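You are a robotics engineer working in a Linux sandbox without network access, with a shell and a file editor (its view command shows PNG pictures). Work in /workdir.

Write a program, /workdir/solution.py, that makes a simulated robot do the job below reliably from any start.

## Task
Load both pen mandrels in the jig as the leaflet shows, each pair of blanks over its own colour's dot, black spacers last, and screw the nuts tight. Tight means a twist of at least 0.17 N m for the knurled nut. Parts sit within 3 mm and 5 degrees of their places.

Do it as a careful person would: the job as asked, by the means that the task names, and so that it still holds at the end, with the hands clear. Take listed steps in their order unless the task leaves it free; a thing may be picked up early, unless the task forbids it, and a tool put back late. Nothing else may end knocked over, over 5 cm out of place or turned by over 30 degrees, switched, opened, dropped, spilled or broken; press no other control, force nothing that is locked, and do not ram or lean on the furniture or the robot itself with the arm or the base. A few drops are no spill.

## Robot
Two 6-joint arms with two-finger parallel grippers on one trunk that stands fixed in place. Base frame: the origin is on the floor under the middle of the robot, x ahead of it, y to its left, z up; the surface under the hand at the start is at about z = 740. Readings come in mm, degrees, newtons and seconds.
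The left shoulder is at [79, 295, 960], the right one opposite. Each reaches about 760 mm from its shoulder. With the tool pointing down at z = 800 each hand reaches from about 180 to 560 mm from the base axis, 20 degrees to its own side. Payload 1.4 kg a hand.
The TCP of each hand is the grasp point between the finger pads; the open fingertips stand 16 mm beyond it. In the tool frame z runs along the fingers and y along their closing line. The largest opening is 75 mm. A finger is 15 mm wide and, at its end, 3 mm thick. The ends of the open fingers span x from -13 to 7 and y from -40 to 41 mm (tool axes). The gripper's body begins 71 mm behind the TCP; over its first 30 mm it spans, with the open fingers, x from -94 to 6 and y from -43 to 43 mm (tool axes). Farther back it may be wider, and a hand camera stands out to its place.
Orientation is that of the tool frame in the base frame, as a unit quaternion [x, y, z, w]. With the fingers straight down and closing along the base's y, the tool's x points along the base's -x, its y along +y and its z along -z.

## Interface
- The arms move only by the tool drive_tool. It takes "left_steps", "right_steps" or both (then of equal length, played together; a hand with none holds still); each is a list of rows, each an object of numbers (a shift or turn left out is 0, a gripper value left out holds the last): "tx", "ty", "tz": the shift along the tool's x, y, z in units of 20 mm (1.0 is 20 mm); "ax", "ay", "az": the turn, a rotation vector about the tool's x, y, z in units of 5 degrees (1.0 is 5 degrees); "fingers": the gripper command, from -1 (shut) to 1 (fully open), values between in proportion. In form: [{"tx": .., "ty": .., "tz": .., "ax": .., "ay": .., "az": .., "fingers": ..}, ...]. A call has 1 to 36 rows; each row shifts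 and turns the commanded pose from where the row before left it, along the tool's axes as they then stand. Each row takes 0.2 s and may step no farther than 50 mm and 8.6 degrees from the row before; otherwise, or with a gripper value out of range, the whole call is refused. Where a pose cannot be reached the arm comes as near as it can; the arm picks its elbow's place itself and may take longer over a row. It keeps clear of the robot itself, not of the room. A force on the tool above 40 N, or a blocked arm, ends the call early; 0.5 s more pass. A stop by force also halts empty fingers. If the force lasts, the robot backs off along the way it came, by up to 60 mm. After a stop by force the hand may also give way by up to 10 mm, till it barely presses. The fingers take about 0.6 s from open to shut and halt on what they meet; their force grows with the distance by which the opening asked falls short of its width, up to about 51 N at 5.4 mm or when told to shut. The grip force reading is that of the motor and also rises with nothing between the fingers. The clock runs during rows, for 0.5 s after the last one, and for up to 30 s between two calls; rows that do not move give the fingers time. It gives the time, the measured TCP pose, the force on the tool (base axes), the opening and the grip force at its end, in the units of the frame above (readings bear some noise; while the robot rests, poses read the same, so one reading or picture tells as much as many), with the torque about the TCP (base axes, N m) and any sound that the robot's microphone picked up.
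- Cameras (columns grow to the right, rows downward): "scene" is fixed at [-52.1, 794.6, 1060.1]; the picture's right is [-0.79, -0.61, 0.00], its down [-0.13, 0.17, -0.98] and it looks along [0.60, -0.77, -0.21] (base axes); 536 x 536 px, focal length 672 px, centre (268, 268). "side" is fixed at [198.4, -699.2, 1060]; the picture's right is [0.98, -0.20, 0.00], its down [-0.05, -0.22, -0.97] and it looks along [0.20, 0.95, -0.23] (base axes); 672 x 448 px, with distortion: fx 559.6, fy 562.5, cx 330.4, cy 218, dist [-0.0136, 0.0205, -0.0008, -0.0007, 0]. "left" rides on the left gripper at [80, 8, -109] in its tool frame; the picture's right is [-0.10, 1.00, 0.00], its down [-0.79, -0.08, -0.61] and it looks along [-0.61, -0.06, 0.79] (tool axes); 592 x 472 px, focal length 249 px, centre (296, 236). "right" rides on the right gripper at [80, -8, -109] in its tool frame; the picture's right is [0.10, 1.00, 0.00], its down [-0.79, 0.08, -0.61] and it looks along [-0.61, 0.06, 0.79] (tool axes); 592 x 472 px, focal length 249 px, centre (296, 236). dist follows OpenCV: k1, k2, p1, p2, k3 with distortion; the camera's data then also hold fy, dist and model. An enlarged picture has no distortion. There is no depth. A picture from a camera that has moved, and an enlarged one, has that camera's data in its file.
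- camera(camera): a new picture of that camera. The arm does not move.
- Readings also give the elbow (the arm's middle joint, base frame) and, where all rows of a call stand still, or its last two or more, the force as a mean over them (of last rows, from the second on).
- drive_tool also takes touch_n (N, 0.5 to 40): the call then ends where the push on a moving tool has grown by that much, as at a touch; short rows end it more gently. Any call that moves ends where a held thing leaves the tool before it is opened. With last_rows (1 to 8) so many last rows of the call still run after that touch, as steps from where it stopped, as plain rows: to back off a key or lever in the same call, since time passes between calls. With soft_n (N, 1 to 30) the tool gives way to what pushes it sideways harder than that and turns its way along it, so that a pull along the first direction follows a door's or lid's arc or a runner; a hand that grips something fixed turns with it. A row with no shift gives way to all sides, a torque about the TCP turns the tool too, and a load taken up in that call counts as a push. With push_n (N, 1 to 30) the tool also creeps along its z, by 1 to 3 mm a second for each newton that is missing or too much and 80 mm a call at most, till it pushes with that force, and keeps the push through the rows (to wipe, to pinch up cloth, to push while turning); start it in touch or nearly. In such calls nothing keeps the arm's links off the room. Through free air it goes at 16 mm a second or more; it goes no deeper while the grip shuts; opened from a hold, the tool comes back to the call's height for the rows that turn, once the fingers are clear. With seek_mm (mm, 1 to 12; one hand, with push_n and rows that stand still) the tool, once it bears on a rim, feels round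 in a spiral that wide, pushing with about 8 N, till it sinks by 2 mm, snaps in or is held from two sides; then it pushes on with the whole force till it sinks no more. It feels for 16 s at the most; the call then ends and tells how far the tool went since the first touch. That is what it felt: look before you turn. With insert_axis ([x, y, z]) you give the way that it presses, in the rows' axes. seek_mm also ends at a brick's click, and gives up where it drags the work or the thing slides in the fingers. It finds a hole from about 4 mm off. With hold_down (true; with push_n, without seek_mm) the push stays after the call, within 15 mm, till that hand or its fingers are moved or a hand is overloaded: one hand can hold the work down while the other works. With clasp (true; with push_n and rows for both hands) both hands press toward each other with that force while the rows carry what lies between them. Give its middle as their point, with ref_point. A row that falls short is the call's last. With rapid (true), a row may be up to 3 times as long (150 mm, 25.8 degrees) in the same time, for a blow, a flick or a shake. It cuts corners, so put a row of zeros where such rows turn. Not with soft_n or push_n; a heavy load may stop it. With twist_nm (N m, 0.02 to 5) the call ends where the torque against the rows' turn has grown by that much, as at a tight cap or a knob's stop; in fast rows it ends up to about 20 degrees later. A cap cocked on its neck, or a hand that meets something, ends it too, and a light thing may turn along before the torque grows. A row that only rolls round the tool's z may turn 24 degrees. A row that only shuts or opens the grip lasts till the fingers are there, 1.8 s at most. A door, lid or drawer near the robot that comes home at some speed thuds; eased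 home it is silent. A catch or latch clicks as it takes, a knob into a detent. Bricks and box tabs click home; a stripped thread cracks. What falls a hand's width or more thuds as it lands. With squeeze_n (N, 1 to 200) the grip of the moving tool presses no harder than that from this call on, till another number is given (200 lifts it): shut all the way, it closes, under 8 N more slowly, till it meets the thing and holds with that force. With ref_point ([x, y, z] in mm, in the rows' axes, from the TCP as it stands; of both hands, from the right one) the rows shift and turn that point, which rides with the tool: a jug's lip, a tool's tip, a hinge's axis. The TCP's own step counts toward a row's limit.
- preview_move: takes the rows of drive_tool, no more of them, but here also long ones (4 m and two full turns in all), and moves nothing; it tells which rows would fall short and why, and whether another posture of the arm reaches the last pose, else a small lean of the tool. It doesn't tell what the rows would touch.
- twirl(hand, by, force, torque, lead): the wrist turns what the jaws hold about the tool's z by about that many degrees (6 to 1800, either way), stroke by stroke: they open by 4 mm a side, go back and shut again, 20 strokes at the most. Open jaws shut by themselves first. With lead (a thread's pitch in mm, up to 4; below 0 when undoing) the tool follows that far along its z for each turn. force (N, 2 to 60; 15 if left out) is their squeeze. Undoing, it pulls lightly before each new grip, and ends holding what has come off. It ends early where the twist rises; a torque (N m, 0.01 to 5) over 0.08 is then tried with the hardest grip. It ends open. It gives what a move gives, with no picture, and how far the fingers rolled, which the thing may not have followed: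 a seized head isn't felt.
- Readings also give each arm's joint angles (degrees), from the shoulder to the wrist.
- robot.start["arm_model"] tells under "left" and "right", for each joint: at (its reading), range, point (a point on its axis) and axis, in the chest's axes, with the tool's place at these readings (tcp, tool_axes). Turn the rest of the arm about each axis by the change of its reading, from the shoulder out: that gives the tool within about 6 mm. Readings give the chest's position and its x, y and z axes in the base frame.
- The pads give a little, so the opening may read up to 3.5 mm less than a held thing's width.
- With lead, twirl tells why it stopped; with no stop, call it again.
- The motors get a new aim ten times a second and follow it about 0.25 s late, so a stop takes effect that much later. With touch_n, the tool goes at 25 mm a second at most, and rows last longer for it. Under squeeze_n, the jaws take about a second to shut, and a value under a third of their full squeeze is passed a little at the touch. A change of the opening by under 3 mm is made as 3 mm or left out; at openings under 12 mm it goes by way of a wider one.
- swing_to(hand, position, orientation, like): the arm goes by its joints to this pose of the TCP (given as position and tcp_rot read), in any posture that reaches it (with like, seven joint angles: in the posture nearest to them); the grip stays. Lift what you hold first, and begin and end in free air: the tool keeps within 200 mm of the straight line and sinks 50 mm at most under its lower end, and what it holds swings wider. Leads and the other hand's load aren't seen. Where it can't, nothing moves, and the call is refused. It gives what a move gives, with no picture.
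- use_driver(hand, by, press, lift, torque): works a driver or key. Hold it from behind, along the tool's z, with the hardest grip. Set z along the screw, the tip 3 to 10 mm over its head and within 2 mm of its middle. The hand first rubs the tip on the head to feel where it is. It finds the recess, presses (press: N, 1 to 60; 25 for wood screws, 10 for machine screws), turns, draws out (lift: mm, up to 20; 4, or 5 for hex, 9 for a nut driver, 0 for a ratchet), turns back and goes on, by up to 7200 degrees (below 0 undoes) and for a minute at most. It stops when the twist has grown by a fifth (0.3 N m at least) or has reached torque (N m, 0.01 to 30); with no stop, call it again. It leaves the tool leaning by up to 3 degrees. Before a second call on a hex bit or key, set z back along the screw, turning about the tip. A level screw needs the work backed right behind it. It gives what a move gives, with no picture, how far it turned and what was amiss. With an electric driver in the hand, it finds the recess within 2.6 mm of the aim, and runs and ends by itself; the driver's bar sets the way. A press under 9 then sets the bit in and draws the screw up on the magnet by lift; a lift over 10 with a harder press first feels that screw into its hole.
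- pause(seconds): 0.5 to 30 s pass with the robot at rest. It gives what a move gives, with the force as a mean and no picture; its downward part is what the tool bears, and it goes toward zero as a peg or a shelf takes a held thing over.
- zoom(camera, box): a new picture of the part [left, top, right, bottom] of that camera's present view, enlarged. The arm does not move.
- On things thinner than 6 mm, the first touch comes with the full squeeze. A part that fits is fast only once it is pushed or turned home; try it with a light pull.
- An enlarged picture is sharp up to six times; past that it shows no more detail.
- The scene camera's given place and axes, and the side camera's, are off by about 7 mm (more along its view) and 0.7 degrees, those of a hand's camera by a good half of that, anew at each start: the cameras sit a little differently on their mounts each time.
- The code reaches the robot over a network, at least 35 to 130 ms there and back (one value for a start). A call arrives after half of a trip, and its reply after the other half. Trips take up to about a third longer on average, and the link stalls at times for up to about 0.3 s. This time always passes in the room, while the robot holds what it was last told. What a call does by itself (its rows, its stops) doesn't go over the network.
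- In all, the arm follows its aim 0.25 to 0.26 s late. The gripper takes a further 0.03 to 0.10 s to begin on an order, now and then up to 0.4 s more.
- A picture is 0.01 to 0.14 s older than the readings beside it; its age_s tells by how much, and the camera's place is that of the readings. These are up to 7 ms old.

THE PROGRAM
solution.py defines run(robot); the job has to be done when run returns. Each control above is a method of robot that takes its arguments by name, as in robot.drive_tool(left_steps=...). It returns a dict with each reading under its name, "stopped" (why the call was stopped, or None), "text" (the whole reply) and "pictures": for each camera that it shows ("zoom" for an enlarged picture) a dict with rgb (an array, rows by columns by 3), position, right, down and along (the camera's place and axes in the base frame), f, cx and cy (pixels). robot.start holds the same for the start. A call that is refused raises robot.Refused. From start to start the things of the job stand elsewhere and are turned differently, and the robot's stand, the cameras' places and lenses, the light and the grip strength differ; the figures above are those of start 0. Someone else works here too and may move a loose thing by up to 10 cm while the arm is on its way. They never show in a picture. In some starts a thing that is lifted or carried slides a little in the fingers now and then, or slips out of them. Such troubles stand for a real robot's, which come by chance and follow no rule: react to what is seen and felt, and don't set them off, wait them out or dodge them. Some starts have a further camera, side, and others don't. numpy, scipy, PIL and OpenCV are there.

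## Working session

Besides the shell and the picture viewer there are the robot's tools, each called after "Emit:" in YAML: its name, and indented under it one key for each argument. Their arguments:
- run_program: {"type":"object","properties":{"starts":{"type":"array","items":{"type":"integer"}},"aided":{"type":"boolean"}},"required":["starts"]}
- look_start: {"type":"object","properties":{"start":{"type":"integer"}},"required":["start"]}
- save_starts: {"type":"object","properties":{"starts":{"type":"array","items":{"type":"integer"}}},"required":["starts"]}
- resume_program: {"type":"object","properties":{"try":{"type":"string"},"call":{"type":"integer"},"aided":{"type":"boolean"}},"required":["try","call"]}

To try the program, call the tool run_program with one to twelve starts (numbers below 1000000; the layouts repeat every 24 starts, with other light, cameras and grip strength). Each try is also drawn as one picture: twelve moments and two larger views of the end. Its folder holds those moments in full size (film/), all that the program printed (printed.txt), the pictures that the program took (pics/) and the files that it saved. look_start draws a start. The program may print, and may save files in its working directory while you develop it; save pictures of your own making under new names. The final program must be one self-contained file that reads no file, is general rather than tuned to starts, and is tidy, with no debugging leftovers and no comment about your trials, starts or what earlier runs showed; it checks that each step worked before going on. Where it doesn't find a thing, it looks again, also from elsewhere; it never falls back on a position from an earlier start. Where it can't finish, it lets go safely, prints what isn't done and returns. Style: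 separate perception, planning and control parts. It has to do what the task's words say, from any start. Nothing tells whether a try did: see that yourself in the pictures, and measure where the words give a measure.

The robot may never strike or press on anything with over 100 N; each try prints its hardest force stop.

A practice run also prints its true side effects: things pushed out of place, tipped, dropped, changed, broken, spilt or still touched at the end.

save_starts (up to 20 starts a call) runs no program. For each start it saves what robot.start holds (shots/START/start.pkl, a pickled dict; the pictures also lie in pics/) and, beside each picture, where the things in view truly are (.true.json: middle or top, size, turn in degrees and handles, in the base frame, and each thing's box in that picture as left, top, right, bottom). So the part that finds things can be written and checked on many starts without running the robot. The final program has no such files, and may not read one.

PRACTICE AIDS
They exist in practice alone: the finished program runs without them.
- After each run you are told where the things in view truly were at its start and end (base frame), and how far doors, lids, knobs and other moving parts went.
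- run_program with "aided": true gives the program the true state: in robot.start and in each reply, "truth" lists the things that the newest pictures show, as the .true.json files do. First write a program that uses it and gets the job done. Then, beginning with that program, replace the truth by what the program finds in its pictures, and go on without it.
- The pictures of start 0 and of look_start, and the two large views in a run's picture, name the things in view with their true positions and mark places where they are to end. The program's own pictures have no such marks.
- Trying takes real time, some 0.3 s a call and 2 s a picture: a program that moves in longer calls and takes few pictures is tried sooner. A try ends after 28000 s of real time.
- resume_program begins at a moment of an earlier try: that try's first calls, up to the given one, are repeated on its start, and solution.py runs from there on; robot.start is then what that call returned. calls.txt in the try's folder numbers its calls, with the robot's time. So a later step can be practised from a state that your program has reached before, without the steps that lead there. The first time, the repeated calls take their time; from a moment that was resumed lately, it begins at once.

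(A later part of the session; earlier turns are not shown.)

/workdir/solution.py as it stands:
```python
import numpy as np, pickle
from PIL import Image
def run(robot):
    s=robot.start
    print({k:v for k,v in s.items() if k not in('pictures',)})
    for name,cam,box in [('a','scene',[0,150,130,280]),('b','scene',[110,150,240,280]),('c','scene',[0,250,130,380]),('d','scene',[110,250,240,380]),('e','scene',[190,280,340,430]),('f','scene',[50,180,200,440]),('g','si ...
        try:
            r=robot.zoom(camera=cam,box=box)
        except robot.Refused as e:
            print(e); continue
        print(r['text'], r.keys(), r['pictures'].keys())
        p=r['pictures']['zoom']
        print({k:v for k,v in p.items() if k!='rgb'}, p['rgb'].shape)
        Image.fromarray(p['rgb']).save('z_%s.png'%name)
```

View /tmp/m0.png

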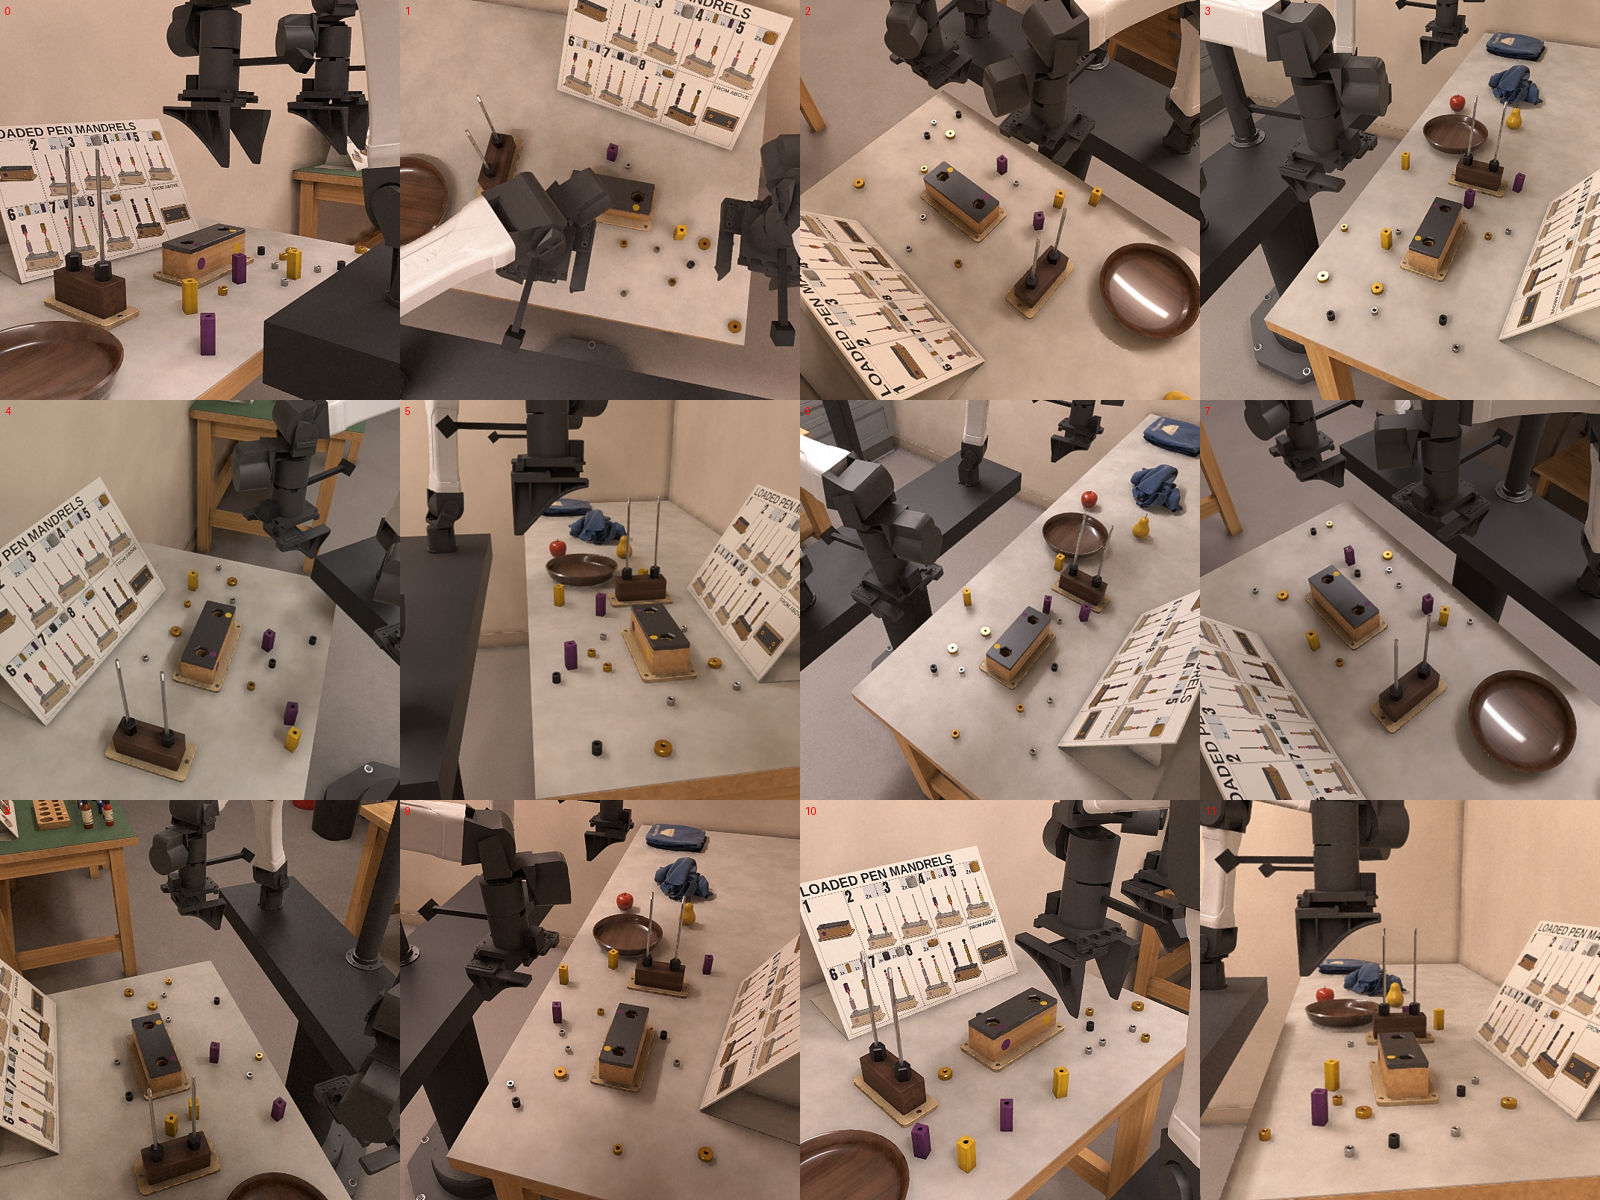

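View /tmp/m1.png

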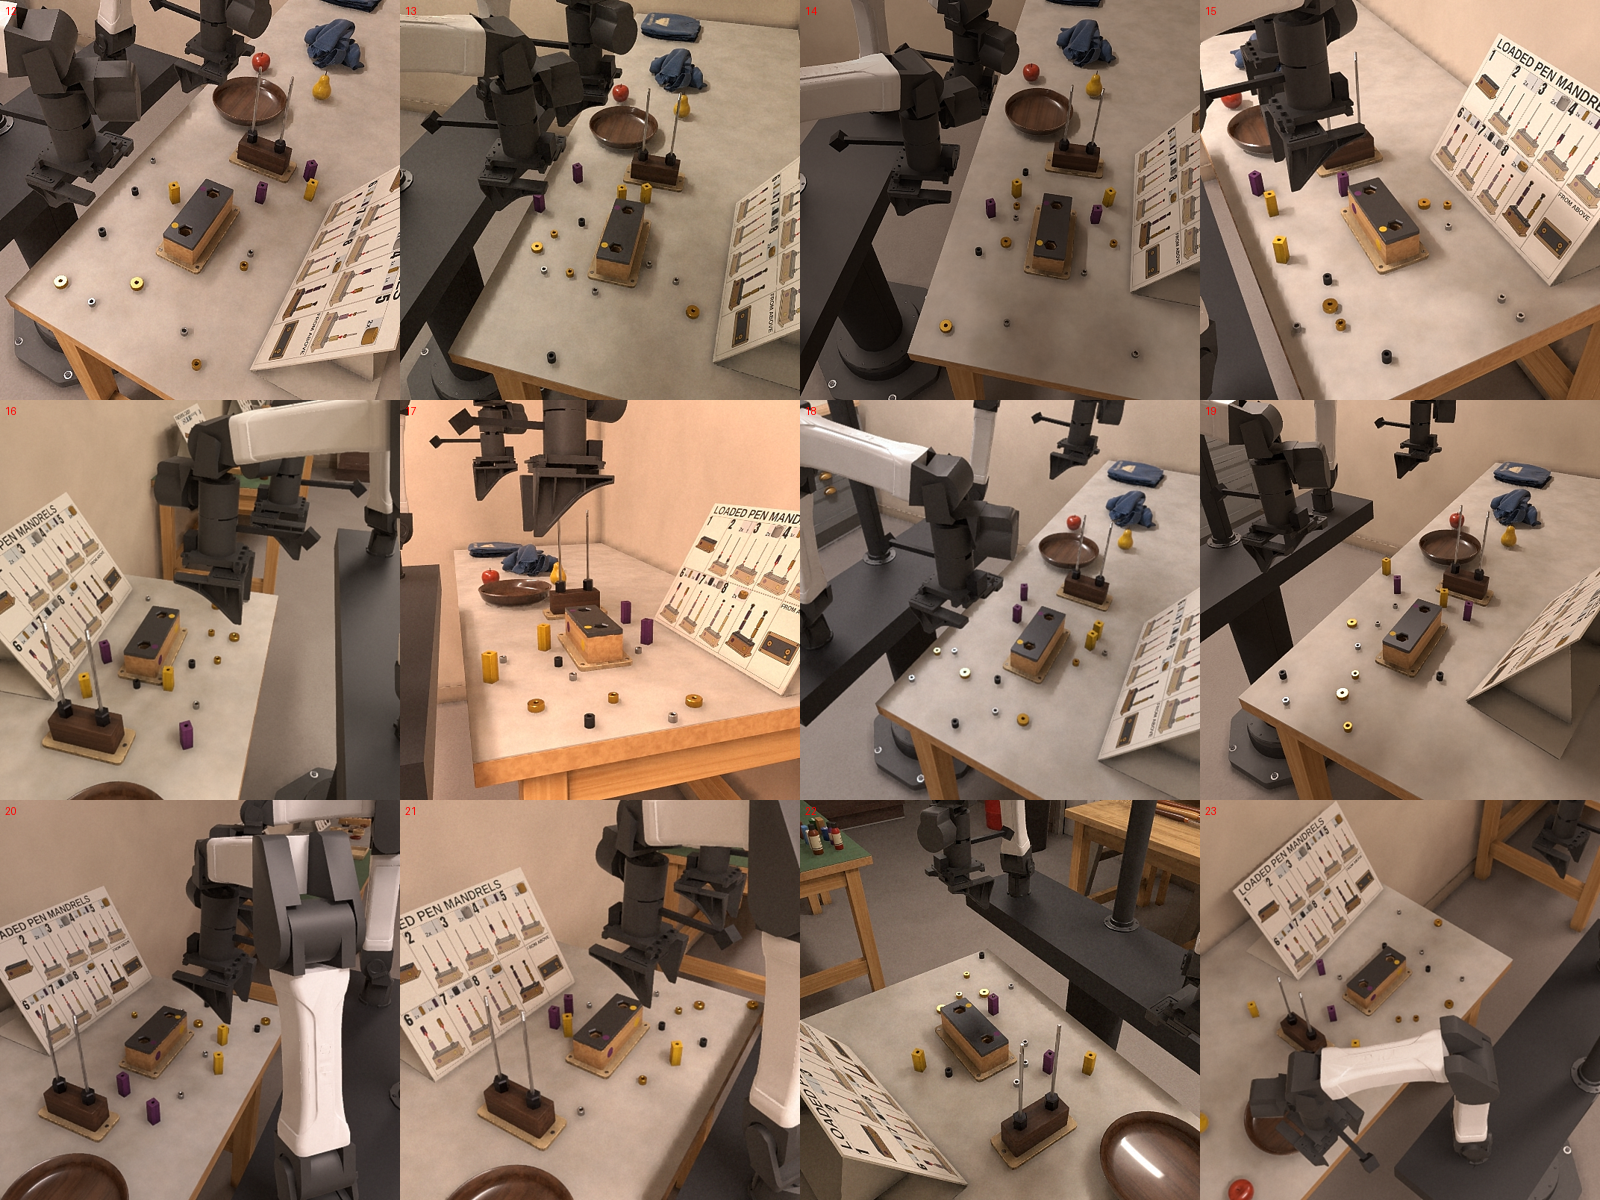

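```bash
cd /workdir; cat > /tmp/m.py <<'E'
import pickle, numpy as np, json, glob
from PIL import Image, ImageDraw
im=Image.new('RGB',(1600,1200),'white'); d=ImageDraw.Draw(im)
col={'pen mandrel':'red','steel bushing':'gray','purple pen blank':'purple','yellow pen blank':'gold','brass bushing':'orange','black spacer':'black','knurled nut':'brown'}
for i in range(24):
    th={}
    for f in glob.glob('shots/%d/pics/*.true.json'%i):
        for t in json.load(open(f))['things']: th[(t['name'],tuple(t['centre']))]=t
    ox,oy=(i%4)*400,(i//4)*200
    d.rectangle([ox,oy,ox+399,oy+199],outline='blue'); d.text((ox+3,oy+3),str(i),fill='red')
    P=np.array([k[1][:2] for k in th])
    D=np.linalg.norm(P[:,None]-P[None],axis=2)+np.eye(len(P))*1e3
    print(i,len(th),[(k[1],t['yaw']) for k,t in th.items() if 'mandrel' in k[0]],'min d',D.min().round(),'x',P[:,0].min(),P[:,0].max(),'y',P[:,1].min(),P[:,1].max(), set(k[0] for k in th)-set(col), set(tuple(t['size']) for t in th.values()) if i<3 else '')
    for k,t in th.items():
        x,y,_=k[1]; u=ox+220-y*.4; v=oy+200-(x-200)*.4; r=t['size'][0]*.2
        d.ellipse([u-r,v-r,u+r,v+r],fill=col.get(k[0],'green'))
    d.line([ox+220,oy,ox+220,oy+200],fill='lightblue'); d.line([ox,oy+80,ox+400,oy+80],fill='lightblue')
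im.save('/tmp/a.png')
E
python3 /tmp/m.py
```

```text
0 16 [((486.0, 350.0, 871.0), -90.0), ((554.0, 350.0, 871.0), -90.0)] min d 40.0 x 289.0 554.0 y -175.0 350.0 set() {(15.0, 15.0, 16.0), (25.0, 25.0, 11.0), (22.0, 25.0, 239.0), (19.0, 19.0, 50.0), (16.0, 16.0, 12.0), (13.0, 13.0, 11.0)}
1 16 [((486.0, 250.0, 871.0), -90.0), ((554.0, 250.0, 871.0), -90.0)] min d 41.0 x 281.0 593.0 y -286.0 250.0 set() {(15.0, 15.0, 16.0), (25.0, 25.0, 11.0), (22.0, 25.0, 239.0), (19.0, 19.0, 50.0), (16.0, 16.0, 12.0), (13.0, 13.0, 11.0)}
2 16 [((436.0, 250.0, 871.0), -90.0), ((504.0, 250.0, 871.0), -90.0)] min d 48.0 x 236.0 597.0 y -233.0 250.0 set() {(15.0, 15.0, 16.0), (25.0, 25.0, 11.0), (22.0, 25.0, 239.0), (19.0, 19.0, 50.0), (16.0, 16.0, 12.0), (13.0, 13.0, 11.0)}
3 16 [((486.0, 200.0, 871.0), -90.0), ((554.0, 200.0, 871.0), -90.0)] min d 49.0 x 276.0 634.0 y -306.0 215.0 set() 
4 16 [((626.0, -202.0, 871.0), -135.0), ((675.0, -250.0, 871.0), -135.0)] min d 34.0 x 242.0 675.0 y -609.0 -124.0 set() 
5 16 [((486.0, 200.0, 871.0), -90.0), ((554.0, 200.0, 871.0), -90.0)] min d 52.0 x 294.0 592.0 y -306.0 278.0 set() 
6 16 [((486.0, 200.0, 871.0), -90.0), ((554.0, 200.0, 871.0), -90.0)] min d 49.0 x 297.0 648.0 y -295.0 245.0 set() 
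7 16 [((436.0, 200.0, 871.0), -90.0), ((504.0, 200.0, 871.0), -90.0)] min d 45.0 x 248.0 564.0 y -307.0 200.0 set() 
8 16 [((486.0, 300.0, 871.0), -90.0), ((554.0, 300.0, 871.0), -90.0)] min d 48.0 x 271.0 574.0 y -201.0 300.0 set() 
9 16 [((486.0, 200.0, 871.0), -90.0), ((554.0, 200.0, 871.0), -90.0)] min d 45.0 x 288.0 675.0 y -274.0 288.0 set() 
10 16 [((536.0, 300.0, 871.0), -90.0), ((604.0, 300.0, 871.0), -90.0)] min d 36.0 x 362.0 631.0 y -210.0 342.0 set() 
11 16 [((436.0, 250.0, 871.0), -90.0), ((504.0, 250.0, 871.0), -90.0)] min d 60.0 x 232.0 595.0 y -231.0 359.0 set() 
12 16 [((436.0, 300.0, 871.0), -90.0), ((504.0, 300.0, 871.0), -90.0)] min d 33.0 x 243.0 604.0 y -197.0 308.0 set() 
13 16 [((436.0, 300.0, 871.0), -90.0), ((504.0, 300.0, 871.0), -90.0)] min d 51.0 x 230.0 605.0 y -225.0 300.0 set() 
14 16 [((536.0, 300.0, 871.0), -90.0), ((604.0, 300.0, 871.0), -90.0)] min d 35.0 x 360.0 728.0 y -196.0 300.0 set() 
15 16 [((436.0, 250.0, 871.0), -90.0), ((504.0, 250.0, 871.0), -90.0)] min d 43.0 x 228.0 588.0 y -278.0 250.0 set() 
16 16 [((536.0, 350.0, 871.0), -90.0), ((604.0, 350.0, 871.0), -90.0)] min d 54.0 x 380.0 632.0 y -158.0 350.0 set() 
17 16 [((436.0, 300.0, 871.0), -90.0), ((504.0, 300.0, 871.0), -90.0)] min d 46.0 x 241.0 563.0 y -246.0 300.0 set() 
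18 16 [((436.0, 250.0, 871.0), -90.0), ((504.0, 250.0, 871.0), -90.0)] min d 39.0 x 231.0 587.0 y -269.0 250.0 set() 
19 16 [((536.0, 250.0, 871.0), -90.0), ((604.0, 250.0, 871.0), -90.0)] min d 55.0 x 334.0 638.0 y -272.0 250.0 set() 
20 16 [((486.0, 200.0, 871.0), -90.0), ((554.0, 200.0, 871.0), -90.0)] min d 44.0 x 299.0 617.0 y -272.0 200.0 set() 
21 16 [((436.0, 300.0, 871.0), -90.0), ((504.0, 300.0, 871.0), -90.0)] min d 41.0 x 223.0 571.0 y -229.0 300.0 set() 
22 16 [((436.0, 300.0, 871.0), -90.0), ((504.0, 300.0, 871.0), -90.0)] min d 50.0 x 240.0 566.0 y -229.0 300.0 set() 
23 16 [((536.0, 300.0, 871.0), -90.0), ((604.0, 300.0, 871.0), -90.0)] min d 46.0 x 349.0 730.0 y -232.0 327.0 set() 
```

View /tmp/a.png

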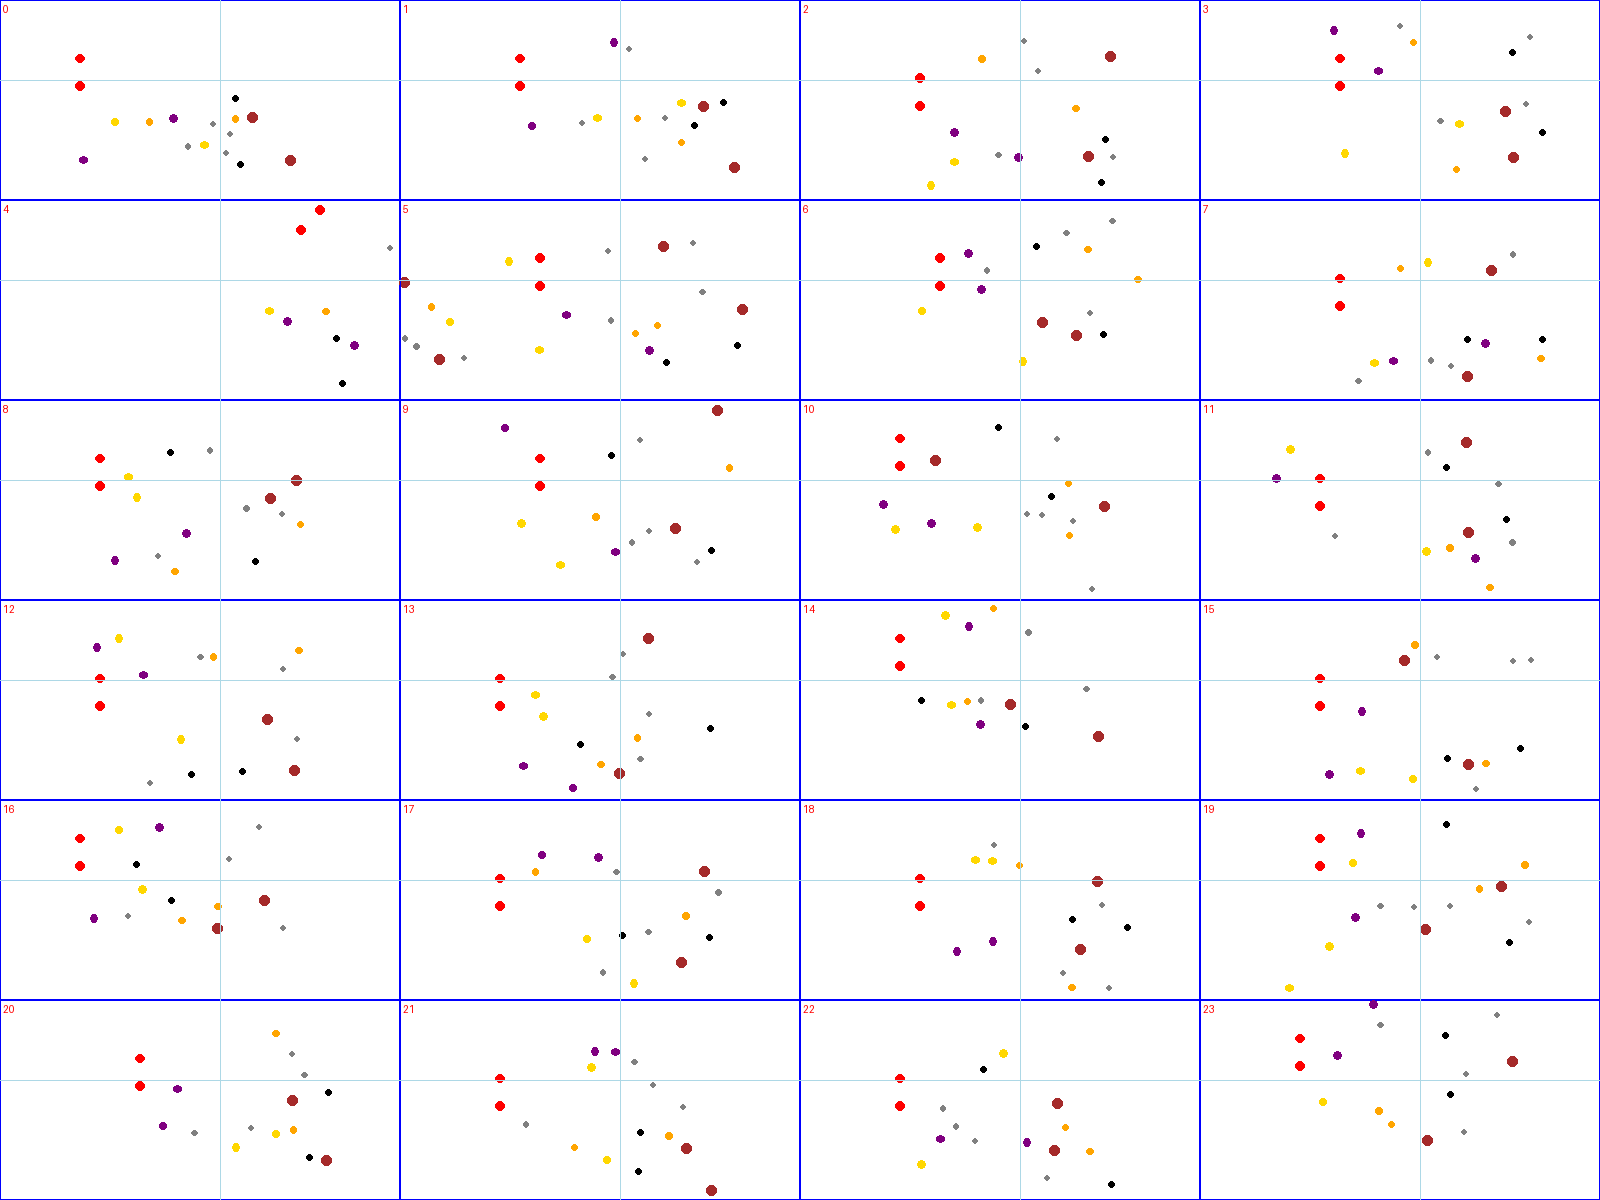

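Emit:
look_start:
  start: 3

```text
time_s: 0.0
left_position: [290.7, 413.0, 980.6]
left_tcp_rot: [-0.006, 1.0, -0.001, -0.01]
left_wrist_force: [1.0, 0.4, 0.8]
left_torque: [-0.02, -0.03, 0.01]
left_finger_gap: 75.0
left_gripper_force: 0.1
left_joint angles: [-22.2, 6.5, 0.0, 97.8, 76.8, 90.4, -21.6]
left_elbow: [106.0, 319.0, 1222.1]
right_position: [323.6, -225.7, 1005.6]
right_tcp_rot: [-0.004, 1.0, 0.005, 0.0]
right_wrist_force: [-0.4, 0.4, 0.4]
right_torque: [-0.02, 0.01, 0.01]
right_finger_gap: 75.0
right_gripper_force: 0.0
right_joint angles: [13.4, 9.9, 0.0, 88.1, 82.0, 89.4, 12.9]
right_elbow: [122.9, -285.1, 1219.9]
chest position: [0.1, -0.0, 959.9]
chest axes: [[1.0, 0.0, 0.0], [0.0, 1.0, 0.0], [0.0, 0.0, 1.0]]
pictures: runs/004_start3/pics/000_scene.png, runs/004_start3/pics/000_right.png, runs/004_start3/pics/000_left.png, runs/004_start3/pics/000_side.png
```

View /workdir/runs/004_start3/pics/000_scene.png

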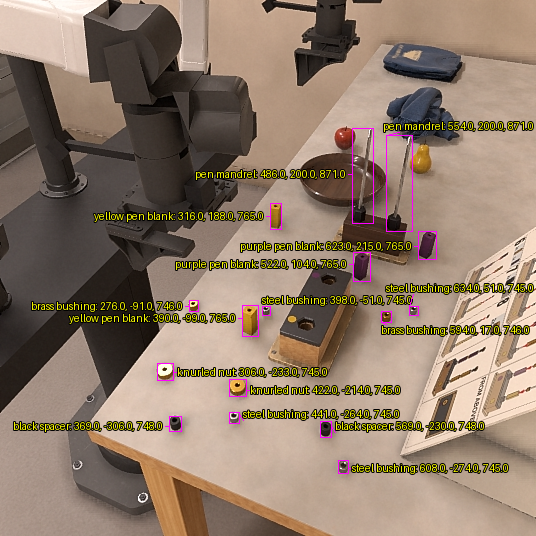

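```bash
cd /workdir; mkdir -p dev; cat > dev/kin.py <<'E'
import numpy as np, pickle, glob, json
from scipy.spatial.transform import Rotation as Rot
from scipy.optimize import least_squares
def rodr(a,t):
    x,y,z=a; K=np.array([[0,-z,y],[z,0,-x],[-y,x,0]]); return np.eye(3)+np.sin(t)*K+(1-np.cos(t))*K@K
IDX=[0,1,3,4,5,6]
class Arm:
    def __init__(s,m):
        s.at=np.array(m['at'])[IDX]; s.rng=np.array(m['range'])[IDX]; s.pt=np.array(m['point'])[IDX]+[0,0,960]
        s.ax=np.array(m['axis'])[IDX]; s.ax/=np.linalg.norm(s.ax,axis=1)[:,None]
        s.tcp=np.array(m['tcp'])+[0,0,960]; s.R=np.array(m['tool_axes']).T
    def fk(s,q,full=False):
        R=np.eye(3);t=np.zeros(3);P=[];A=[]
        for i in range(6):
            P.append(R@s.pt[i]+t);A.append(R@s.ax[i])
            Ri=rodr(s.ax[i],np.radians(q[i]-s.at[i])); t=R@(s.pt[i]-Ri@s.pt[i])+t; R=R@Ri
        if full: return R@s.tcp+t,R@s.R,np.array(P),np.array(A)
        return R@s.tcp+t,R@s.R
    def ik(s,p,R,q0=None,margin=1.0):
        q=np.array(s.at if q0 is None else q0,float)
        for it in range(60):
            pp,RR,P,A=s.fk(q,True)
            e=np.r_[p-pp,200*Rot.from_matrix(R@RR.T).as_rotvec()]
            if np.abs(e).max()<0.05: return q,0
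            J=np.vstack([np.cross(A,pp-P).T,200*A.T])*np.pi/180
            dq=np.linalg.solve(J.T@J+0.01*np.eye(6),J.T@e); dq*=min(1,20/np.abs(dq).max())
            q=np.clip(q+dq,s.rng[:,0]+margin,s.rng[:,1]-margin); q[2]=max(q[2],16)
        return q,np.linalg.norm(e)
def toolR(az,tilt):
    a,t=np.radians([az,tilt]); z=np.array([np.cos(a)*np.sin(t),np.sin(a)*np.sin(t),-np.cos(t)]); y=np.array([-np.sin(a),np.cos(a),0]); return np.c_[np.cross(y,z),y,z]
def start(i): return pickle.load(open('/workdir/shots/%d/start.pkl'%i,'rb'))
def things(i):
    th={}
    for f in glob.glob('/workdir/shots/%d/pics/*.true.json'%i):
        for t in json.load(open(f))['things']: th[(t['name'],tuple(t['centre']))]=t
    return list(th.values())
E
cat > /tmp/r.py <<'E'
import sys; sys.path.insert(0,'dev')
from kin import *
s=start(0); L=Arm(s['arm_model']['left']); Rr=Arm(s['arm_model']['right'])
for a in (L,Rr):
    p,R,P,A=a.fk([0,0,90,0,90,0],True); print(p.round(1),R.round(3),P.round(1),A.round(3),sep='\n')
for z in (757,800,900,1000,1035,1060):
    out=[]
    for th in (0,10,20,30,35,40,45,50,55,60,75,90):
        q=None;ok=[]
        for r in range(250,800,10):
            qq,e=L.ik(np.array([60+r,300,z]),toolR(0,th),q,2)
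            if e<.1: ok.append(r); q=qq
        out.append('%d:%s'%(th,(ok[0],ok[-1]) if ok else None))
    print(z,*out)
for i in range(24):
    rs=sorted([(round(min(np.hypot(t['centre'][0]-60,t['centre'][1]-y) for y in(300,-300))),t['name'].split()[0]) for t in things(i)])[::-1]
    print(i,rs[:7],rs[-1])
E
python3 /tmp/r.py
```

```text
[ 565.3  300.  1240. ]
[[-0.  0.  1.]
 [-0.  1. -0.]
 [-1.  0. -0.]]
[[  60.   300.   919.1]
 [  80.   299.9  960. ]
 [  80.   300.  1224. ]
 [ 325.   300.  1284. ]
 [ 399.1  300.  1323.5]
 [ 434.3  300.  1284. ]]
[[ 0.  0. -1.]
 [-0.  1.  0.]
 [-0.  1.  0.]
 [-0.  1. -0.]
 [ 0.  0.  1.]
 [-1.  0.  0.]]
[ 565.3 -300.  1240.1]
[[ 0. -0.  1.]
 [-0.  1. -0.]
 [-1. -0.  0.]]
[[  60.  -300.   919.1]
 [  80.  -299.9  960. ]
 [  80.  -300.  1224. ]
 [ 324.9 -300.  1284. ]
 [ 399.  -300.  1323.6]
 [ 434.2 -300.  1284.1]]
[[ 0.  0.  1.]
 [ 0.  1.  0.]
 [ 0.  1.  0.]
 [ 0.  1.  0.]
 [ 0. -0. -1.]
 [ 1. -0.  0.]]
757 0:(250, 490) 10:(250, 530) 20:(250, 570) 30:(250, 610) 35:(250, 630) 40:(250, 650) 45:(260, 670) 50:(270, 690) 55:(290, 700) 60:(330, 720) 75:(470, 740) 90:(590, 750)
800 0:(250, 480) 10:(250, 520) 20:(250, 570) 30:(250, 610) 35:(250, 630) 40:(250, 650) 45:(250, 670) 50:(270, 690) 55:(290, 700) 60:(300, 720) 75:(430, 750) 90:(580, 760)
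900 0:(250, 440) 10:(250, 500) 20:(250, 540) 30:(250, 580) 35:(250, 610) 40:(250, 630) 45:(250, 650) 50:(250, 670) 55:(250, 690) 60:(250, 710) 75:(330, 750) 90:(480, 770)
1000 0:(250, 330) 10:(250, 420) 20:(250, 490) 30:(250, 540) 35:(250, 560) 40:(250, 590) 45:(250, 610) 50:(250, 630) 55:(250, 660) 60:(250, 680) 75:(250, 730) 90:(310, 760)
1035 0:None 10:(250, 370) 20:(250, 460) 30:(250, 510) 35:(250, 540) 40:(250, 560) 45:(250, 590) 50:(250, 610) 55:(250, 640) 60:(250, 660) 75:(250, 720) 90:(250, 760)
1060 0:None 10:(250, 300) 20:(250, 430) 30:(250, 490) 35:(250, 520) 40:(250, 550) 45:(250, 570) 50:(250, 600) 55:(250, 620) 60:(250, 650) 75:(250, 710) 90:(250, 750)
0 [(497, 'pen'), (473, 'black'), (435, 'steel'), (432, 'brass'), (429, 'pen'), (412, 'steel'), (411, 'knurled')] (243, 'purple')
1 [(604, 'purple'), (587, 'steel'), (497, 'pen'), (429, 'pen'), (429, 'brass'), (423, 'yellow'), (410, 'yellow')] (221, 'knurled')
2 [(610, 'steel'), (533, 'brass'), (529, 'steel'), (505, 'knurled'), (447, 'pen'), (402, 'brass'), (385, 'purple')] (192, 'yellow')
3 [(626, 'steel'), (604, 'brass'), (569, 'purple'), (549, 'steel'), (514, 'black'), (504, 'pen'), (502, 'purple')] (255, 'knurled')
4 [(617, 'pen'), (574, 'pen'), (535, 'steel'), (462, 'knurled'), (437, 'brass'), (433, 'yellow'), (403, 'yellow')] (182, 'black')
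5 [(580, 'steel'), (558, 'knurled'), (545, 'steel'), (504, 'pen'), (487, 'yellow'), (438, 'steel'), (438, 'pen')] (276, 'black')
6 [(592, 'steel'), (588, 'steel'), (585, 'black'), (535, 'purple'), (532, 'brass'), (513, 'steel'), (504, 'pen')] (316, 'black')
7 [(559, 'yellow'), (531, 'brass'), (509, 'steel'), (479, 'knurled'), (455, 'pen'), (389, 'pen'), (363, 'steel')] (238, 'steel')
8 [(583, 'steel'), (537, 'black'), (494, 'pen'), (454, 'yellow'), (451, 'knurled'), (437, 'steel'), (430, 'knurled')] (242, 'purple')
9 [(618, 'knurled'), (595, 'steel'), (573, 'black'), (570, 'purple'), (504, 'pen'), (471, 'brass'), (438, 'pen')] (259, 'steel')
10 [(622, 'black'), (581, 'steel'), (544, 'pen'), (496, 'knurled'), (476, 'pen'), (467, 'brass'), (456, 'black')] (317, 'yellow')
11 [(581, 'steel'), (566, 'knurled'), (525, 'black'), (517, 'yellow'), (448, 'purple'), (447, 'pen'), (442, 'steel')] (213, 'brass')
12 [(573, 'brass'), (557, 'steel'), (546, 'yellow'), (524, 'brass'), (522, 'purple'), (488, 'steel'), (466, 'purple')] (222, 'steel')
13 [(592, 'knurled'), (584, 'steel'), (528, 'steel'), (444, 'pen'), (422, 'steel'), (413, 'yellow'), (391, 'brass')] (232, 'purple')
14 [(679, 'steel'), (661, 'brass'), (625, 'steel'), (612, 'yellow'), (599, 'purple'), (544, 'pen'), (476, 'pen')] (318, 'knurled')
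15 [(601, 'brass'), (561, 'steel'), (555, 'knurled'), (492, 'steel'), (491, 'steel'), (447, 'pen'), (393, 'purple')] (217, 'purple')
16 [(607, 'steel'), (591, 'purple'), (567, 'yellow'), (565, 'steel'), (546, 'pen'), (488, 'black'), (479, 'pen')] (344, 'purple')
17 [(554, 'purple'), (544, 'steel'), (514, 'purple'), (470, 'knurled'), (468, 'brass'), (444, 'pen'), (421, 'black')] (277, 'knurled')
18 [(577, 'steel'), (562, 'brass'), (540, 'yellow'), (525, 'yellow'), (449, 'knurled'), (447, 'pen'), (389, 'steel')] (188, 'steel')
19 [(623, 'black'), (577, 'purple'), (546, 'pen'), (501, 'yellow'), (480, 'brass'), (479, 'pen'), (469, 'steel')] (284, 'yellow')
20 [(580, 'brass'), (519, 'steel'), (504, 'pen'), (462, 'steel'), (460, 'purple'), (438, 'pen'), (410, 'black')] (241, 'knurled')
21 [(586, 'purple'), (563, 'purple'), (552, 'steel'), (524, 'yellow'), (480, 'steel'), (444, 'pen'), (399, 'steel')] (178, 'knurled')
22 [(568, 'yellow'), (512, 'black'), (444, 'pen'), (434, 'knurled'), (401, 'purple'), (384, 'steel'), (376, 'pen')] (193, 'black')
23 [(671, 'yellow'), (655, 'purple'), (612, 'steel'), (611, 'steel'), (600, 'black'), (544, 'pen'), (510, 'purple')] (364, 'steel')
```

```bash
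cd /workdir; cat > dev/base.py <<'E'
import numpy as np, pickle, time
from PIL import Image
from scipy.spatial.transform import Rotation as Rot
np.set_printoptions(precision=2,suppress=True,linewidth=200)
def toolR(az,tilt):
    a,t=np.radians([az,tilt]); z=np.array([np.cos(a)*np.sin(t),np.sin(a)*np.sin(t),-np.cos(t)]); y=np.array([-np.sin(a),np.cos(a),0]); return np.c_[np.cross(y,z),y,z]
def pose(r,h): return np.array(r[h+'_position']),Rot.from_quat(r[h+'_tcp_rot']).as_matrix()
def rows(p0,R0,p1,R1,step=25,ang=6,n=None,**kw):
    w=Rot.from_matrix(R0.T@R1).as_rotvec()
    n=n or max(1,int(np.ceil(max(np.linalg.norm(p1-p0)/step,np.degrees(np.linalg.norm(w))/ang))))
    out=[];R=R0;dR=Rot.from_rotvec(w/n).as_matrix()
    for i in range(n):
        t=R.T@(p1-p0)/n/20; a=np.degrees(w/n)/5
        out.append(dict(tx=float(t[0]),ty=float(t[1]),tz=float(t[2]),ax=float(a[0]),ay=float(a[1]),az=float(a[2]),**kw)); R=R@dR
    return out
def save(n,p):
    Image.fromarray(p['rgb']).save(n+'.png'); pickle.dump({k:v for k,v in p.items() if k!='rgb'},open(n+'.pkl','wb'))
E
cat dev/base.py > solution.py; cat >> solution.py <<'E'
def run(robot):
    r=robot.start
    def mv(rs,**k):
        t=time.time(); r=robot.drive_tool(left_steps=rs,**k); t1=time.time()
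        p,R=pose(r,'left'); print('t',r['time_s'],'real %.2f'%(t1-t),p,np.degrees(Rot.from_matrix(R@toolR(0,0).T).as_rotvec()),r['left_wrist_force'],r['left_joint angles'],r['stopped'],r['left_finger_gap'],r['left_gripper_force'])
        return r
    r=mv([{}]); print(r['text']); print(r.keys(), type(r['pictures']), list(r['pictures'].keys()))
    for i in range(3): r=mv([{}])
    for i in range(6): r=mv([{'tx':-0.05}])
    for i in range(6): r=mv([{'tx':0.05}])
    for i in range(6): r=mv([{'ty':0.05}])
    for i in range(6): r=mv([{'ty':-0.05}])
    for i in range(6): r=mv([{'tz':0.05}])
    for i in range(6): r=mv([{'tz':-0.05}])
    r=mv([{'tz':1}]*3)
    r=mv([{}]*3)
    r=mv([{'tz':-1}]*3)
    r=mv([{}]*3)
    p,R=pose(r,'left')
    r=mv(rows(p,R,np.array([330,330,900.]),toolR(-30,45)))
    r=mv([{}]*3)
    t=time.time(); save('a',robot.zoom(camera='scene',box=[150,50,536,436])['pictures']['zoom']); print(time.time()-t)
    t=time.time(); save('b',robot.camera(camera='left')['pictures']['left']); print(time.time()-t)
    r=mv([{'fingers':-0.6}])
    save('c',robot.zoom(camera='left',box=[200,140,390,290])['pictures']['zoom'])
    print(robot.preview_move(left_steps=[{'tz':30}])['text'])
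E
```

```text
(no output)
```

Emit:
run_program:
  starts: [0]

```text
start 0: the program ran to its end; ended at 43 s after 51 calls; force stops 0; side effects: none; picture: runs/005_start0/film.png
truly, at the start (base frame, mm): pen mandrel middle [486.0, 350.0, 871.0], turned -90.0 degrees; steel bushing middle [390.0, 17.0, 745.0], turned -148.0 degrees; purple pen blank middle [404.0, 116.0, 765.0], turned -113.0 degrees; brass bushing middle [403.0, -38.0, 746.0], turned -87.0 degrees; purple pen blank middle [300.0, 341.0, 765.0], turned -142.0 degrees; steel bushing middle [318.0, -14.0, 745.0], turned 45.0 degrees; black spacer middle [289.0, -52.0, 748.0], turned -99.0 degrees; pen mandrel middle [554.0, 350.0, 871.0], turned -90.0 degrees; steel bushing middle [366.0, -24.0, 745.0], turned 74.0 degrees; yellow pen blank middle [395.0, 262.0, 765.0], turned 150.0 degrees; brass bushing middle [395.0, 177.0, 746.0], turned -77.0 degrees; yellow pen blank middle [338.0, 39.0, 765.0], turned -7.0 degrees; steel bushing middle [334.0, 80.0, 745.0], turned -108.0 degrees; black spacer middle [454.0, -39.0, 748.0], turned -95.0 degrees; knurled nut middle [298.0, -175.0, 745.0], turned 119.0 degrees; knurled nut middle [407.0, -80.0, 745.0], turned -141.0 degrees
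truly, at the end (base frame, mm): pen mandrel middle [486.0, 350.0, 871.0], turned -90.0 degrees; steel bushing middle [390.0, 17.0, 745.0], turned -148.0 degrees; purple pen blank middle [404.0, 116.0, 765.0], turned -113.0 degrees; brass bushing middle [403.0, -38.0, 746.0], turned -87.0 degrees; purple pen blank middle [300.0, 341.0, 765.0], turned -142.0 degrees; steel bushing middle [318.0, -14.0, 745.0], turned 45.0 degrees; black spacer middle [289.0, -52.0, 748.0], turned -99.0 degrees; pen mandrel middle [554.0, 350.0, 871.0], turned -90.0 degrees; steel bushing middle [366.0, -24.0, 745.0], turned 74.0 degrees; yellow pen blank middle [395.0, 262.0, 765.0], turned 150.0 degrees; brass bushing middle [395.0, 177.0, 746.0], turned -77.0 degrees; yellow pen blank middle [338.0, 39.0, 765.0], turned -7.0 degrees; steel bushing middle [334.0, 80.0, 745.0], turned -108.0 degrees; black spacer middle [454.0, -39.0, 748.0], turned -95.0 degrees; knurled nut middle [298.0, -175.0, 745.0], turned 119.0 degrees; knurled nut middle [407.0, -80.0, 745.0], turned -141.0 degrees
3 -0.34 -0.46] [0.7, 0.2, 0.2] [13.4, 10.0, 0.0, 93.5, 76.2, 90.2, 12.9] None 74.9 0.1
t 24.8 real 0.16 [326.7 227.3 980.5] [ 0.23 -0.34 -0.46] [1.1, 0.4, 2.4] [13.4, 10.0, 0.0, 93.5, 76.2, 90.2, 12.9] None 74.9 0.2
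t 25.6 real 0.16 [326.6 227.3 980.4] [ 0.23 -0.34 -0.46] [1.7, 0.4, 1.7] [13.4, 10.0, 0.0, 93.6, 76.2, 90.2, 12.9] None 74.9 0.1
t 26.4 real 0.16 [325.9 227.4 979.4] [ 0.23 -0.11 -0.46] [1.6, -1.0, 2.1] [13.4, 10.0, 0.0, 93.8, 76.1, 90.2, 12.9] None 74.9 0.0
t 27.2 real 0.16 [326.4 227.2 978.9] [ 0.23 -0.23 -0.46] [2.4, -0.6, 0.9] [13.4, 10.0, 0.0, 93.9, 75.9, 90.2, 12.9] None 74.9 0.0
t 28.0 real 0.16 [326.3 227.4 979. ] [ 0.23 -0.23 -0.46] [0.9, -0.3, 1.2] [13.4, 10.0, 0.0, 94.0, 75.9, 90.2, 12.9] None 74.9 0.1
t 28.8 real 0.21 [326.1 227.4 979.1] [ 0.23 -0.23 -0.46] [1.6, -0.1, 1.1] [13.4, 10.0, 0.0, 94.0, 75.9, 90.2, 12.9] None 74.9 0.1
t 29.6 real 0.16 [326.  227.4 979.1] [ 0.23 -0.23 -0.46] [1.6, 0.3, 1.0] [13.4, 9.9, 0.0, 94.0, 75.9, 90.2, 12.9] None 74.9 0.1
t 30.4 real 0.16 [325.9 227.5 979.1] [ 0.23 -0.23 -0.46] [1.0, -0.3, 0.2] [13.4, 10.0, 0.0, 94.0, 76.0, 90.2, 12.9] None 74.9 0.1
t 31.2 real 0.16 [325.6 227.3 978.9] [ 0.23 -0.11 -0.46] [0.8, 0.5, -0.5] [13.4, 9.9, 0.0, 94.0, 76.0, 90.2, 12.9] None 74.9 0.0
t 32.0 real 0.17 [325.5 227.2 979. ] [ 0.23 -0.11 -0.46] [0.1, 0.0, 0.3] [13.4, 10.0, 0.0, 94.0, 76.1, 90.2, 12.9] None 74.9 0.1
t 33.2 real 0.24 [322.5 227.9 930. ] [ 0.23 -0.23 -0.46] [0.6, -0.6, 1.9] [13.4, 10.2, 0.0, 104.8, 64.7, 90.2, 12.9] None 74.9 0.0
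t 34.4 real 0.27 [326.4 227.  928.7] [ 0.   -1.15 -0.46] [0.7, -0.3, 1.3] [13.4, 10.3, 0.0, 104.9, 63.7, 90.2, 12.9] None 74.9 0.1
t 35.6 real 0.24 [327.5 226.7 972.4] [ 0.23 -0.34 -0.46] [-0.6, 0.9, -1.3] [13.4, 10.2, 0.0, 95.1, 74.4, 90.2, 12.9] None 74.9 0.0
t 36.8 real 0.22 [323.3 227.8 973.4] [ 0.46  0.69 -0.46] [-1.2, -0.6, -1.1] [13.4, 10.2, 0.0, 95.1, 75.5, 90.2, 12.9] None 74.9 0.2
t 39.4 real 0.49 [326.6 330.8 902. ] [-11.72 -41.67 -25.57] [2.4, 1.1, 1.0] [-20.0, -18.4, 0.0, 143.9, 23.2, 59.1, -37.9] None 74.9 0.1
t 40.7 real 0.31 [332.3 329.3 905.9] [-11.76 -43.71 -27.56] [1.8, 0.9, 0.7] [-20.0, -18.6, 0.0, 144.0, 21.7, 57.6, -39.2] None 74.9 0.1
0.5373165607452393
0.5589196681976318
t 42.4 real 0.26 [332.3 329.2 906.1] [-11.88 -43.85 -27.69] [1.8, 0.1, 0.2] [-20.2, -18.6, 0.0, 144.0, 21.7, 57.3, -39.5] None 14.8 0.1
left hand would fall short: row 1 (row 1: the arm is stretched; short by 71.0 mm and 0.0 degrees; no clear posture reaches the last pose from here)
```

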